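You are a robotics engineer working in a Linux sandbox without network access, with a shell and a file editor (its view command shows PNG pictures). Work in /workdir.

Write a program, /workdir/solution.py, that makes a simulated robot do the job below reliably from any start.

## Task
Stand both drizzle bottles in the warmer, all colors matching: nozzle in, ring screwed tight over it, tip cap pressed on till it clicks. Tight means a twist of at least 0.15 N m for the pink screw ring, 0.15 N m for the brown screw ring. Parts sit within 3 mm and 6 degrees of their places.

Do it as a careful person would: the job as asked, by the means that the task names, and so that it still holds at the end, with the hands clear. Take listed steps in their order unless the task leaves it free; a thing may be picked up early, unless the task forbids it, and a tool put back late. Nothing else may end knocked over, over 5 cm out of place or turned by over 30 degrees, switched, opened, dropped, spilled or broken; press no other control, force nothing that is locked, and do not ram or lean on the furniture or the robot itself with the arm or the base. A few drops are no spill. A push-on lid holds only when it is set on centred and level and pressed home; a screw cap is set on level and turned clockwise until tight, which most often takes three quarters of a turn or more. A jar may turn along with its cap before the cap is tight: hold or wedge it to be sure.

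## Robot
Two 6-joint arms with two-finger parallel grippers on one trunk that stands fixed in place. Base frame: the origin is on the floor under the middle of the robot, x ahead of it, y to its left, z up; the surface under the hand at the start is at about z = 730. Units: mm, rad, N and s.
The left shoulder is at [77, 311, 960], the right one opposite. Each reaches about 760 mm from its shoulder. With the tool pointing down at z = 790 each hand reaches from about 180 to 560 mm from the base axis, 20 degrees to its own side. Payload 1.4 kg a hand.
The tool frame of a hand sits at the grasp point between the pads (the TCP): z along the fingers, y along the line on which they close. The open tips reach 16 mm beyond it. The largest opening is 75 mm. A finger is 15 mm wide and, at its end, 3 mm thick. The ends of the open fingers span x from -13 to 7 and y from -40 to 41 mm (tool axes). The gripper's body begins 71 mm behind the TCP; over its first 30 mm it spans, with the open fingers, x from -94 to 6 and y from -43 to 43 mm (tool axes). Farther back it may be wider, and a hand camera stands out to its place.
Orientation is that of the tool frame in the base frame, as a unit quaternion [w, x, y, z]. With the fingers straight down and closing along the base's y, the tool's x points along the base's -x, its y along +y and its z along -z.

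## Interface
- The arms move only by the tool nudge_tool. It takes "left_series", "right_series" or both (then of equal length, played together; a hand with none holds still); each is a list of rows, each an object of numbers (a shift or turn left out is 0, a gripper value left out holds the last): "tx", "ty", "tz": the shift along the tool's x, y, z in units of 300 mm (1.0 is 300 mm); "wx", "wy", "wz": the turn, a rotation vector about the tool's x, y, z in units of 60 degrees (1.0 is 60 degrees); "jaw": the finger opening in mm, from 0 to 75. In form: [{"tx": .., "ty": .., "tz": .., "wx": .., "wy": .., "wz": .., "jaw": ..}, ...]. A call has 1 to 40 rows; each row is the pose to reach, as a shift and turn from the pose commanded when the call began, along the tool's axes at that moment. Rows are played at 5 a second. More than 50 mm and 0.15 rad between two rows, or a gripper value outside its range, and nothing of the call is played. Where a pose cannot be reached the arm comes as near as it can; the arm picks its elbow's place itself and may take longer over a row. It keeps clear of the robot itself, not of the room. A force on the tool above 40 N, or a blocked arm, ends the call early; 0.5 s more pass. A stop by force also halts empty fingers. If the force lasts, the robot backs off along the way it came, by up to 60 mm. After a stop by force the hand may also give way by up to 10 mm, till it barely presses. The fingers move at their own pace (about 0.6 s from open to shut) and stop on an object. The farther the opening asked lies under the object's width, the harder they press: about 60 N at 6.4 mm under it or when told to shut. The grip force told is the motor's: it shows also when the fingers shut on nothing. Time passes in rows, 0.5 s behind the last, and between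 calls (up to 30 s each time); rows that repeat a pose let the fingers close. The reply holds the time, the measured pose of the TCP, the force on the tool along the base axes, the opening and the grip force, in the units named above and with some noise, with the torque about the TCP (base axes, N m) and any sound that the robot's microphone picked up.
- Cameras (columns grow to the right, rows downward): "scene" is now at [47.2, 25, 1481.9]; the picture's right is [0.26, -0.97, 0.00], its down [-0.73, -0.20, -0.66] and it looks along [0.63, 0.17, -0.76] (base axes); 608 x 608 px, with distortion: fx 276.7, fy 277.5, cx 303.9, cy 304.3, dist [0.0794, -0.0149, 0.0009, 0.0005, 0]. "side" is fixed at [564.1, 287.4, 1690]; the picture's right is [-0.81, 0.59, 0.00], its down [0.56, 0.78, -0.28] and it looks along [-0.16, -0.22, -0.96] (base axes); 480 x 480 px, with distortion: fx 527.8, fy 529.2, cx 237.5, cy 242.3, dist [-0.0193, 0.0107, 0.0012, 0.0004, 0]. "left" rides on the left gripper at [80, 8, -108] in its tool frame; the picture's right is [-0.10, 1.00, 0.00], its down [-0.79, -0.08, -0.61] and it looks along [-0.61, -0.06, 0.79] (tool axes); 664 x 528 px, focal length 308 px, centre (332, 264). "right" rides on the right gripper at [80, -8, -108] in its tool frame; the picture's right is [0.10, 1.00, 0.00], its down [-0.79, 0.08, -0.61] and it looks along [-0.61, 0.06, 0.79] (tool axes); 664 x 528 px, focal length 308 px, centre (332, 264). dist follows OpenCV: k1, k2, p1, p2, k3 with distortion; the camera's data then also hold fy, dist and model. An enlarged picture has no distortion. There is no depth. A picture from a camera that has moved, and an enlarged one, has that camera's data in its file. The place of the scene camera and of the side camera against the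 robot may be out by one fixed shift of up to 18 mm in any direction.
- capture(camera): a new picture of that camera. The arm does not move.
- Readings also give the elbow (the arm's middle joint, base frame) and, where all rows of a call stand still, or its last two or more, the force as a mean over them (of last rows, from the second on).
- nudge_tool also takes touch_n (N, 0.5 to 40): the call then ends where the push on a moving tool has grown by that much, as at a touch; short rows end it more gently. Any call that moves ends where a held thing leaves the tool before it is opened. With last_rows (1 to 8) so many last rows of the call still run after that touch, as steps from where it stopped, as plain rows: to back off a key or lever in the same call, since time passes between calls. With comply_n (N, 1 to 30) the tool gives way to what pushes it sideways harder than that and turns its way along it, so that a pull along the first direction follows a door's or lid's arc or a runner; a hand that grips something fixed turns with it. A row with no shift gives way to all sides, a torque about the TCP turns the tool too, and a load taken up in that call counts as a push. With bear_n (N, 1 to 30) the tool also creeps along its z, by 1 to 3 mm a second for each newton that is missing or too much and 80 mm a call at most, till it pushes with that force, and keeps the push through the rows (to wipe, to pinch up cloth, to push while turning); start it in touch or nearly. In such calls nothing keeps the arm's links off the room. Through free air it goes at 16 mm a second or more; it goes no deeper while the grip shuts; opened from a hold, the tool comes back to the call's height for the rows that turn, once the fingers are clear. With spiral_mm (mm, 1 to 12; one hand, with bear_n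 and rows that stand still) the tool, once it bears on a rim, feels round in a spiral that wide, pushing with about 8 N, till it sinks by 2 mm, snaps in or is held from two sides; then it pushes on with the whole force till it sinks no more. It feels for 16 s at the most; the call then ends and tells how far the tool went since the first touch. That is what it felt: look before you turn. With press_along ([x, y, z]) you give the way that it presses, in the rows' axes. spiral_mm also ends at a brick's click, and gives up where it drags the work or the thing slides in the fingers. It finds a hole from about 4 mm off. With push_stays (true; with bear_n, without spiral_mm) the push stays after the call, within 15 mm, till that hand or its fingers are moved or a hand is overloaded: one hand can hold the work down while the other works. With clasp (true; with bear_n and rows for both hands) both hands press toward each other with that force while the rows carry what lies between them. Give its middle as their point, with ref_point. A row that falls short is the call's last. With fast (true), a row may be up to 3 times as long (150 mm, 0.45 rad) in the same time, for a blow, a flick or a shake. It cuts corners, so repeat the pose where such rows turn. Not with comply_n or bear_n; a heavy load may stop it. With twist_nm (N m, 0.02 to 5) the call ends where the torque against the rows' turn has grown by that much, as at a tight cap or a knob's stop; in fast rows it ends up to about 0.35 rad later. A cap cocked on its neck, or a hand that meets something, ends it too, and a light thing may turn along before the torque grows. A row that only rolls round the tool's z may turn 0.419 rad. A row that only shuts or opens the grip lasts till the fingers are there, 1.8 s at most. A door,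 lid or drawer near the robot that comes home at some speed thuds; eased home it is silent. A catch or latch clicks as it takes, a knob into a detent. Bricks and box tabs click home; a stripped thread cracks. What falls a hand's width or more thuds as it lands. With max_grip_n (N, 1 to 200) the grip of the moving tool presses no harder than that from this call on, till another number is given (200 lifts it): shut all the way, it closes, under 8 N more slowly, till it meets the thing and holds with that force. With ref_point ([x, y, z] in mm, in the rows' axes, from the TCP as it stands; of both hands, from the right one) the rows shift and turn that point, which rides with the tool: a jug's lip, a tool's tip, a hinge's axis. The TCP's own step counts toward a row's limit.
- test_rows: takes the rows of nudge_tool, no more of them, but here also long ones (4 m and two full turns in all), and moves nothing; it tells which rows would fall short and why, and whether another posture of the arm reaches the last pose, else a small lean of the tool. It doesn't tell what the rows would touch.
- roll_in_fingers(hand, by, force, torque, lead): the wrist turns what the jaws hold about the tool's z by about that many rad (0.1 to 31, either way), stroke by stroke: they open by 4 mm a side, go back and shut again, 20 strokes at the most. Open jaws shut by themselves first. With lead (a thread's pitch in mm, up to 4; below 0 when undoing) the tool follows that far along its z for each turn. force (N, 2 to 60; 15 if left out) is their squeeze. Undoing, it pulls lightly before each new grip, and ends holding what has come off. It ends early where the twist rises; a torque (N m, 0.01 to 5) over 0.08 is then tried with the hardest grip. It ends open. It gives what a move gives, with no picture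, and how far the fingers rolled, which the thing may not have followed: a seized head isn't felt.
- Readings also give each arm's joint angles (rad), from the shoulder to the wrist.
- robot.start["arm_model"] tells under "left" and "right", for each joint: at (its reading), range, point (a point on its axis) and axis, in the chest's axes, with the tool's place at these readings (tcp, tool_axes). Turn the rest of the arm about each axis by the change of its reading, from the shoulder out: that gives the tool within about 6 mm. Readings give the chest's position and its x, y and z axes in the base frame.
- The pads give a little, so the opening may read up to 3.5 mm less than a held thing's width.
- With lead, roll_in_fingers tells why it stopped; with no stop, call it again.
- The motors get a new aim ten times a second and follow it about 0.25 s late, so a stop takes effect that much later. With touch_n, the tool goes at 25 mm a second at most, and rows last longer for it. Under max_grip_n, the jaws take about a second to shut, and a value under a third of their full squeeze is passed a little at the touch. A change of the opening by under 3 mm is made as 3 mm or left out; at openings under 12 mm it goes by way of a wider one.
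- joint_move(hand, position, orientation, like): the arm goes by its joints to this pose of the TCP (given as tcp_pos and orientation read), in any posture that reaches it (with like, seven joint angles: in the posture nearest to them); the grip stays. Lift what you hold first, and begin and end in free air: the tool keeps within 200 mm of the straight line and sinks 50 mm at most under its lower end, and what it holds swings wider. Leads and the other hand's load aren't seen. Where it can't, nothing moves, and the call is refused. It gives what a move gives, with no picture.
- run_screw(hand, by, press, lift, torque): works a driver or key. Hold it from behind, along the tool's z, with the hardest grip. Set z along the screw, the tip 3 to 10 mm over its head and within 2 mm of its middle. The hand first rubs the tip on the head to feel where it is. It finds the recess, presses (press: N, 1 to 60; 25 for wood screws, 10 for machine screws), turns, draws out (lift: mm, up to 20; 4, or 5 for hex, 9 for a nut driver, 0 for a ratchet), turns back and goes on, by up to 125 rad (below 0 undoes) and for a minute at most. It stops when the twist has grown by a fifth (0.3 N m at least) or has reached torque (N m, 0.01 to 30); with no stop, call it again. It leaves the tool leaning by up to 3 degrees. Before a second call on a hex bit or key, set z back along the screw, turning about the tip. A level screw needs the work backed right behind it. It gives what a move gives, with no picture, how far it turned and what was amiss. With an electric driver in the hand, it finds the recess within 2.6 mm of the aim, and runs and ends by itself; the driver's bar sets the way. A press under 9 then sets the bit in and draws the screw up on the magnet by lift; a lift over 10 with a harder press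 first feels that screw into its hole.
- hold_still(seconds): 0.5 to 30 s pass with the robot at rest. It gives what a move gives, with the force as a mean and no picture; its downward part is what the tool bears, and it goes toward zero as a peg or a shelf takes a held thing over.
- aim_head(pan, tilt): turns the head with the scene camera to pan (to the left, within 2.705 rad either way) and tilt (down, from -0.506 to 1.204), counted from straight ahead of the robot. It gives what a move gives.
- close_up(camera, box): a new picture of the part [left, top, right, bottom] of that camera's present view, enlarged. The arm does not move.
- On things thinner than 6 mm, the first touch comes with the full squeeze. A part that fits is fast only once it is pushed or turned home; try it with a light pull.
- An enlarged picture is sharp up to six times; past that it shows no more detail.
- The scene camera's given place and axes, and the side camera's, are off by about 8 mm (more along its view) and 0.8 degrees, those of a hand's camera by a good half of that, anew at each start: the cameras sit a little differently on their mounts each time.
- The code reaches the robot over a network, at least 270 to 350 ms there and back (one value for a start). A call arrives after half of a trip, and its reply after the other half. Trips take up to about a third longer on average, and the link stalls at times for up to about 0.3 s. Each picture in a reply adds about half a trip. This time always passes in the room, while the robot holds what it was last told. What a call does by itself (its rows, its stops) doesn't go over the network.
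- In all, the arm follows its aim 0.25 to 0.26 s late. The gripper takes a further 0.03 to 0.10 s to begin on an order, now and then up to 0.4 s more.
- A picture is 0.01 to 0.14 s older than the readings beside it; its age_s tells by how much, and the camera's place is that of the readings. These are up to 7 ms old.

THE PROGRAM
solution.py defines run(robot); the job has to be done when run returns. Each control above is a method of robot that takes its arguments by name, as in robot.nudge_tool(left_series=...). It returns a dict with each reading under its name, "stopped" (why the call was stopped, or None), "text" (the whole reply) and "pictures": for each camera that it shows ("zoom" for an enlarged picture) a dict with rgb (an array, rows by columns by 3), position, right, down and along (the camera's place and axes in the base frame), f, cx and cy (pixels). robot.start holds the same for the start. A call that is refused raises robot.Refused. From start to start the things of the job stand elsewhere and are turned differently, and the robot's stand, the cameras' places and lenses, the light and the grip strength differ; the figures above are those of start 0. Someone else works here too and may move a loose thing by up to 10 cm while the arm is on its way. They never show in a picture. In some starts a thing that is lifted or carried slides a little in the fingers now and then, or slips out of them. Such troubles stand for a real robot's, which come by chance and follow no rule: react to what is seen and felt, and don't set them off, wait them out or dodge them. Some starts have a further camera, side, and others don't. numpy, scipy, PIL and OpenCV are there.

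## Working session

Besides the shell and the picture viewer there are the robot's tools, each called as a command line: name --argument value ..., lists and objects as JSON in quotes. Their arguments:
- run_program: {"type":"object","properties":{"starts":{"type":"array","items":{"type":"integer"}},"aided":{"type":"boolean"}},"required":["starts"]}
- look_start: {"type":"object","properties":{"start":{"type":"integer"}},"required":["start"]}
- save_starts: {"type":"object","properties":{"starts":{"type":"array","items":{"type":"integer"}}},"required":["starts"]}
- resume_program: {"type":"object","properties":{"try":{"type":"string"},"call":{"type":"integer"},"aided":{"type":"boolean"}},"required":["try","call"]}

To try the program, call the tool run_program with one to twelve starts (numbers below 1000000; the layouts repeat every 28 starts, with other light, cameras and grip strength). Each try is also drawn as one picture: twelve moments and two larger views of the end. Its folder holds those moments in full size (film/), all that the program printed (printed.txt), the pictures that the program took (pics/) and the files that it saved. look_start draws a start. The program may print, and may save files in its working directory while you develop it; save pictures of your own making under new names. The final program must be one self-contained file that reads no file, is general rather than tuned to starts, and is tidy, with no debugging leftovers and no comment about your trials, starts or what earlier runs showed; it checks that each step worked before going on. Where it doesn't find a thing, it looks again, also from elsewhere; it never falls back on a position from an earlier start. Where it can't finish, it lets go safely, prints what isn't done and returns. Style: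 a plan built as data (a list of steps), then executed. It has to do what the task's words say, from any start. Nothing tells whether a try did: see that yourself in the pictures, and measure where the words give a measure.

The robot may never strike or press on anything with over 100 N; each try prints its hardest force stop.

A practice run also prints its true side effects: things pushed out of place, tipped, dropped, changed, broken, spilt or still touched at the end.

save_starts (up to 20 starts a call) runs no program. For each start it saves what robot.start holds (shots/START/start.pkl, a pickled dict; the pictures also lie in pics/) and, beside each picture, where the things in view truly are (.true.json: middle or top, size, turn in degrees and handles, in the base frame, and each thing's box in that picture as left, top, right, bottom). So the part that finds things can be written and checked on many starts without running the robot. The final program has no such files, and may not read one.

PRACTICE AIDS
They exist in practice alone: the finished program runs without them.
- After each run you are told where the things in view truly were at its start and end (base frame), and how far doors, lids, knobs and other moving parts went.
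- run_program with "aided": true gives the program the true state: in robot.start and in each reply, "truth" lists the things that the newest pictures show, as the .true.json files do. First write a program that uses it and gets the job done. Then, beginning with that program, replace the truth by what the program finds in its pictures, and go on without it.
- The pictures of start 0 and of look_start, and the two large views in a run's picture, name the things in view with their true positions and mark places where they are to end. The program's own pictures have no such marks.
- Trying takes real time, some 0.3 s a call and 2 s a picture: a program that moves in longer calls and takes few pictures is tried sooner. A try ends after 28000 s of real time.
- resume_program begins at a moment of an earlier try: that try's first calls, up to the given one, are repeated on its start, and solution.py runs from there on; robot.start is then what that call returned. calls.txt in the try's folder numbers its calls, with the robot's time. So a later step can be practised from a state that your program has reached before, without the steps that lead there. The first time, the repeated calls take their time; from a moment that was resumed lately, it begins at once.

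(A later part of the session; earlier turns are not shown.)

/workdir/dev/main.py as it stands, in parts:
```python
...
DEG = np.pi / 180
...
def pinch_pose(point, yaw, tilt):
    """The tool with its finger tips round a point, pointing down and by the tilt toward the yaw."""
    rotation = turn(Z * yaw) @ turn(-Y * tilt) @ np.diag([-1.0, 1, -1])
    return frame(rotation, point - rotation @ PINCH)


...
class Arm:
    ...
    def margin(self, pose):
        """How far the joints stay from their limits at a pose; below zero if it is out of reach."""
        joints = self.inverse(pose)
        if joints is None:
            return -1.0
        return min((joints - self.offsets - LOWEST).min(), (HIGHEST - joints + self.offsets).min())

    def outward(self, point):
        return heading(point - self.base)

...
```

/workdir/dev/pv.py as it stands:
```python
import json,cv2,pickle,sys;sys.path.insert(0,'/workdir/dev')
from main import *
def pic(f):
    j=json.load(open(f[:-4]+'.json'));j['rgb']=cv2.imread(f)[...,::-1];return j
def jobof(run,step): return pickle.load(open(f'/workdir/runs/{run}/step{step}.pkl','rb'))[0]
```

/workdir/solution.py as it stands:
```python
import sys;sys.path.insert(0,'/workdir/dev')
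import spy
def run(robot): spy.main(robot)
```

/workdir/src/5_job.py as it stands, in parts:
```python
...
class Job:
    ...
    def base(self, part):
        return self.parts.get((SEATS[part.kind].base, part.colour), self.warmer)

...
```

View /tmp/a.png

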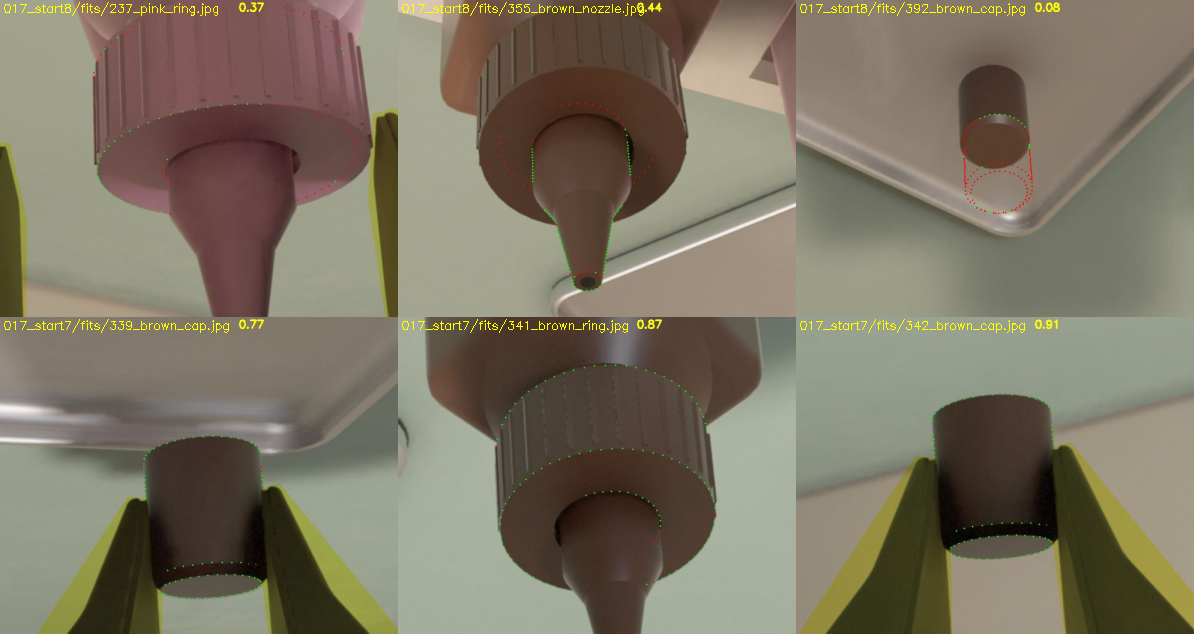

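```bash
cd /workdir && cp dev/main.py solution.py && mkdir -p keep && cp dev/main.py keep/v1.py
```

```text
(no output)
```

run_program --starts '[13,15,16,17]'

```text
start 13: the program ran to its end; ended at 902 s after 388 calls; force stops 0; side effects: none; picture: runs/018_start13/film.png
truly, at the start (base frame, mm): bottle warmer middle [457.0, 178.0, 752.0], turned -147.0 degrees; pink drizzle bottle middle [489.0, 330.0, 788.0], turned -72.0 degrees; pink nozzle middle [529.0, -36.0, 755.0], turned 87.0 degrees; brown drizzle bottle middle [469.0, 408.0, 788.0], turned -72.0 degrees; brown nozzle middle [466.0, -93.0, 755.0], turned 87.0 degrees; pink screw ring middle [462.0, -153.0, 742.0], turned 87.0 degrees; pink tip cap middle [527.0, -96.0, 745.0], turned 87.0 degrees; brown screw ring middle [469.0, -33.0, 742.0], turned 87.0 degrees; brown tip cap middle [522.0, -156.0, 745.0], turned 87.0 degrees; bottle tray middle [477.0, 368.0, 735.0], turned -72.0 degrees; nozzle tray middle [496.0, -94.0, 735.0], turned -93.0 degrees
truly, at the end (base frame, mm): bottle warmer middle [457.0, 178.0, 752.0], turned -147.0 degrees; pink drizzle bottle middle [495.0, 202.0, 792.0], turned -148.0 degrees; pink nozzle middle [495.0, 202.0, 860.0], turned 94.0 degrees; brown drizzle bottle middle [420.0, 153.0, 792.0], turned -147.0 degrees; brown nozzle middle [420.0, 153.0, 860.0], turned 102.0 degrees; pink screw ring middle [495.0, 202.0, 844.0], turned 111.0 degrees; pink tip cap middle [495.0, 202.0, 876.0], turned 108.0 degrees; brown screw ring middle [420.0, 153.0, 844.0], turned 74.0 degrees; brown tip cap middle [420.0, 153.0, 876.0], turned 110.0 degrees; bottle tray middle [477.0, 368.0, 735.0], turned -72.0 degrees; nozzle tray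 middle [496.0, -94.0, 735.0], turned -93.0 degrees
All done.

start 15: the program ran to its end; ended at 884 s after 388 calls; force stops 0; side effects: none; picture: runs/018_start15/film.png
truly, at the start (base frame, mm): bottle warmer middle [500.0, 171.0, 752.0], turned 152.0 degrees; pink drizzle bottle middle [454.0, 355.0, 788.0], turned -113.0 degrees; pink nozzle middle [508.0, -37.0, 755.0], turned 99.0 degrees; brown drizzle bottle middle [490.0, 427.0, 788.0], turned -113.0 degrees; brown nozzle middle [458.0, -105.0, 755.0], turned 99.0 degrees; pink screw ring middle [467.0, -164.0, 742.0], turned 99.0 degrees; pink tip cap middle [519.0, -96.0, 745.0], turned 99.0 degrees; brown screw ring middle [449.0, -46.0, 742.0], turned 99.0 degrees; brown tip cap middle [526.0, -155.0, 745.0], turned 99.0 degrees; nozzle tray middle [488.0, -101.0, 735.0], turned -81.0 degrees; bottle tray middle [470.0, 392.0, 735.0], turned -113.0 degrees
truly, at the end (base frame, mm): bottle warmer middle [500.0, 171.0, 752.0], turned 152.0 degrees; pink drizzle bottle middle [540.0, 150.0, 792.0], turned 152.0 degrees; pink nozzle middle [540.0, 149.0, 860.0], turned 115.0 degrees; brown drizzle bottle middle [460.0, 192.0, 792.0], turned -118.0 degrees; brown nozzle middle [460.0, 192.0, 860.0], turned 121.0 degrees; pink screw ring middle [540.0, 150.0, 844.0], turned 117.0 degrees; pink tip cap middle [540.0, 149.0, 876.0], turned 120.0 degrees; brown screw ring middle [460.0, 192.0, 844.0], turned 111.0 degrees; brown tip cap middle [460.0, 192.0, 876.0], turned 123.0 degrees; bottle tray middle [470.0, 392.0, 735.0], turned -113.0 degrees; nozzle tray middle [488.0, -101.0, 735.0], turned -81.0 degrees
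Setback (put the pink nozzle in its bottle): the pink nozzle is not where it was
All done.

start 16: the program ran to its end; ended at 935 s after 388 calls; force stops 0; side effects: none; picture: runs/018_start16/film.png
truly, at the start (base frame, mm): bottle warmer middle [454.0, 175.0, 752.0], turned -40.0 degrees; pink drizzle bottle middle [484.0, 364.0, 788.0], turned -104.0 degrees; pink nozzle middle [532.0, -42.0, 755.0], turned 84.0 degrees; brown drizzle bottle middle [508.0, 440.0, 788.0], turned -104.0 degrees; brown nozzle middle [466.0, -96.0, 755.0], turned 84.0 degrees; pink screw ring middle [460.0, -156.0, 742.0], turned 84.0 degrees; pink tip cap middle [528.0, -102.0, 745.0], turned 84.0 degrees; brown screw ring middle [472.0, -37.0, 742.0], turned 84.0 degrees; brown tip cap middle [520.0, -162.0, 745.0], turned 84.0 degrees; nozzle tray middle [496.0, -99.0, 735.0], turned -96.0 degrees; bottle tray middle [494.0, 403.0, 735.0], turned -104.0 degrees
truly, at the end (base frame, mm): bottle warmer middle [454.0, 175.0, 752.0], turned -41.0 degrees; pink drizzle bottle middle [421.0, 204.0, 792.0], turned -131.0 degrees; pink nozzle middle [421.0, 205.0, 860.0], turned 113.0 degrees; brown drizzle bottle middle [489.0, 146.0, 792.0], turned 138.0 degrees; brown nozzle middle [489.0, 146.0, 860.0], turned 104.0 degrees; pink screw ring middle [421.0, 204.0, 844.0], turned 113.0 degrees; pink tip cap middle [421.0, 205.0, 876.0], turned 111.0 degrees; brown screw ring middle [489.0, 146.0, 844.0], turned 112.0 degrees; brown tip cap middle [489.0, 146.0, 876.0], turned 146.0 degrees; bottle tray middle [494.0, 403.0, 735.0], turned -104.0 degrees; nozzle tray middle [496.0, -99.0, 735.0], turned -96.0 degrees
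All done.

start 17: the program ran to its end; ended at 893 s after 397 calls; force stops 0; side effects: none; picture: runs/018_start17/film.png
truly, at the start (base frame, mm): bottle warmer middle [532.0, 146.0, 752.0], turned -99.0 degrees; pink drizzle bottle middle [465.0, 312.0, 788.0], turned -107.0 degrees; pink nozzle middle [535.0, -3.0, 755.0], turned 96.0 degrees; brown drizzle bottle middle [493.0, 387.0, 788.0], turned -107.0 degrees; brown nozzle middle [482.0, -69.0, 755.0], turned 96.0 degrees; pink screw ring middle [488.0, -128.0, 742.0], turned 96.0 degrees; pink tip cap middle [543.0, -62.0, 745.0], turned 96.0 degrees; brown screw ring middle [475.0, -9.0, 742.0], turned 96.0 degrees; brown tip cap middle [548.0, -122.0, 745.0], turned 96.0 degrees; nozzle tray middle [511.0, -65.0, 735.0], turned -84.0 degrees; bottle tray middle [476.0, 350.0, 735.0], turned -107.0 degrees
truly, at the end (base frame, mm): bottle warmer middle [532.0, 146.0, 752.0], turned -100.0 degrees; pink drizzle bottle middle [540.0, 191.0, 792.0], turned -101.0 degrees; pink nozzle middle [540.0, 191.0, 860.0], turned 116.0 degrees; brown drizzle bottle middle [524.0, 102.0, 792.0], turned 170.0 degrees; brown nozzle middle [524.0, 102.0, 860.0], turned 121.0 degrees; pink screw ring middle [540.0, 191.0, 844.0], turned 116.0 degrees; pink tip cap middle [540.0, 191.0, 876.0], turned 98.0 degrees; brown screw ring middle [524.0, 102.0, 844.0], turned 97.0 degrees; brown tip cap middle [524.0, 102.0, 876.0], turned 129.0 degrees; bottle tray middle [476.0, 350.0, 735.0], turned -107.0 degrees; nozzle tray middle [511.0, -65.0, 735.0], turned -84.0 degrees
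All done.
```

View /workdir/runs/018_start17/film.png

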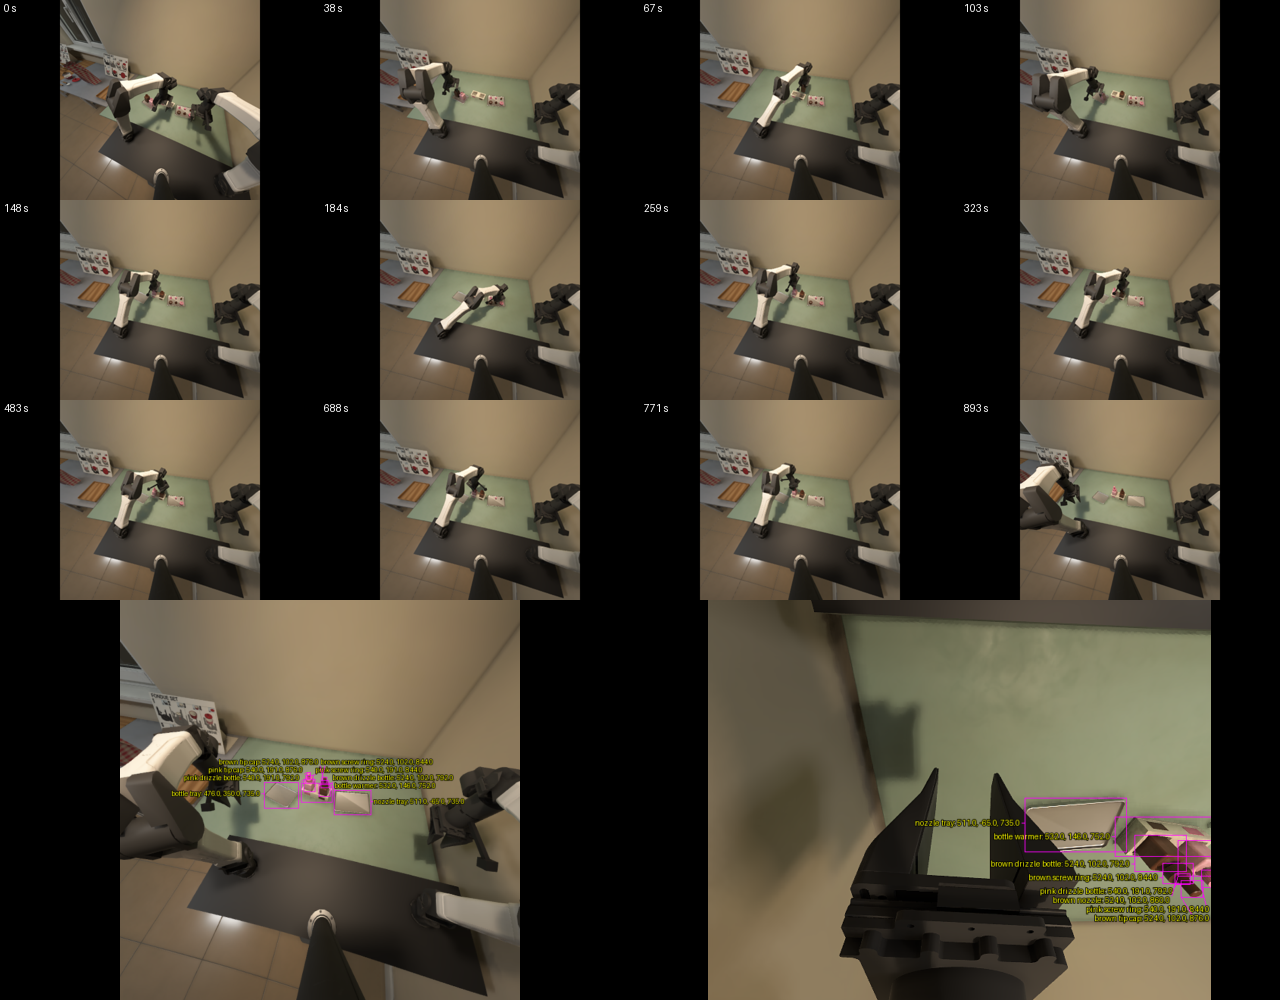

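```bash
cd /workdir && cat > /tmp/k.py <<'EOF'
from pv import *
j=jobof('017_start5',4);a=j.left
for p in [(335,-10),(330,60),(330,130),(330,200),(300,300),(480,0),(520,300),(600,100)]:
    print(p,'r=%.0f'%norm(np.array(p)-a.base[:2]))
    for t in(-38,0,40):
        print('  %4d'%t,''.join('#' if min(a.margin(pinch_pose(np.r_[p,z],a.outward(np.r_[p,0])+k*DEG,t*DEG)) for z in(736,775))>0.05 else '.' for k in range(-180,180,10)))
EOF
PYTHONPATH=dev python3 /tmp/k.py
```

```text
Traceback (most recent call last):
  File "/tmp/k.py", line 1, in <module>
    from pv import *
  File "/workdir/dev/pv.py", line 1, in <module>
    import json,cv2,pickle,sys;sys.path.insert(0,'/workdir/dev')
    ^^^^^^^^^^^^^^^^^^^^^^^^^^
ModuleNotFoundError: No module named 'cv2'
```

```bash
cd /workdir && echo $PYTHONPATH; cp /tmp/k.py dev/k.py && python3 dev/k.py
```

```text
(335, -10) r=414
   -38 ......######.............######.....
     0 ......#########################.....
    40 .........###################........
(330, 60) r=361
   -38 .....########...........########....
     0 ......#########################.....
    40 .........###################........
(330, 130) r=319
   -38 .....##########.......##########....
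     0 ......#########################.....
    40 .........###################........
(330, 200) r=288
   -38 .....###########################....
     0 ......#########################.....
    40 .........###################........
(300, 300) r=240
   -38 ....#############################...
     0 ......#########################.....
    40 .........########...########........
(480, 0) r=516
   -38 ......###...................###.....
     0 .......####...............####......
    40 ..........#################.........
(520, 300) r=460
   -38 ......####.................####.....
     0 ......########################......
    40 ........####################........
(600, 100) r=576
   -38 ......#.......................#.....
     0 ....................................
    40 ............#############...........
```

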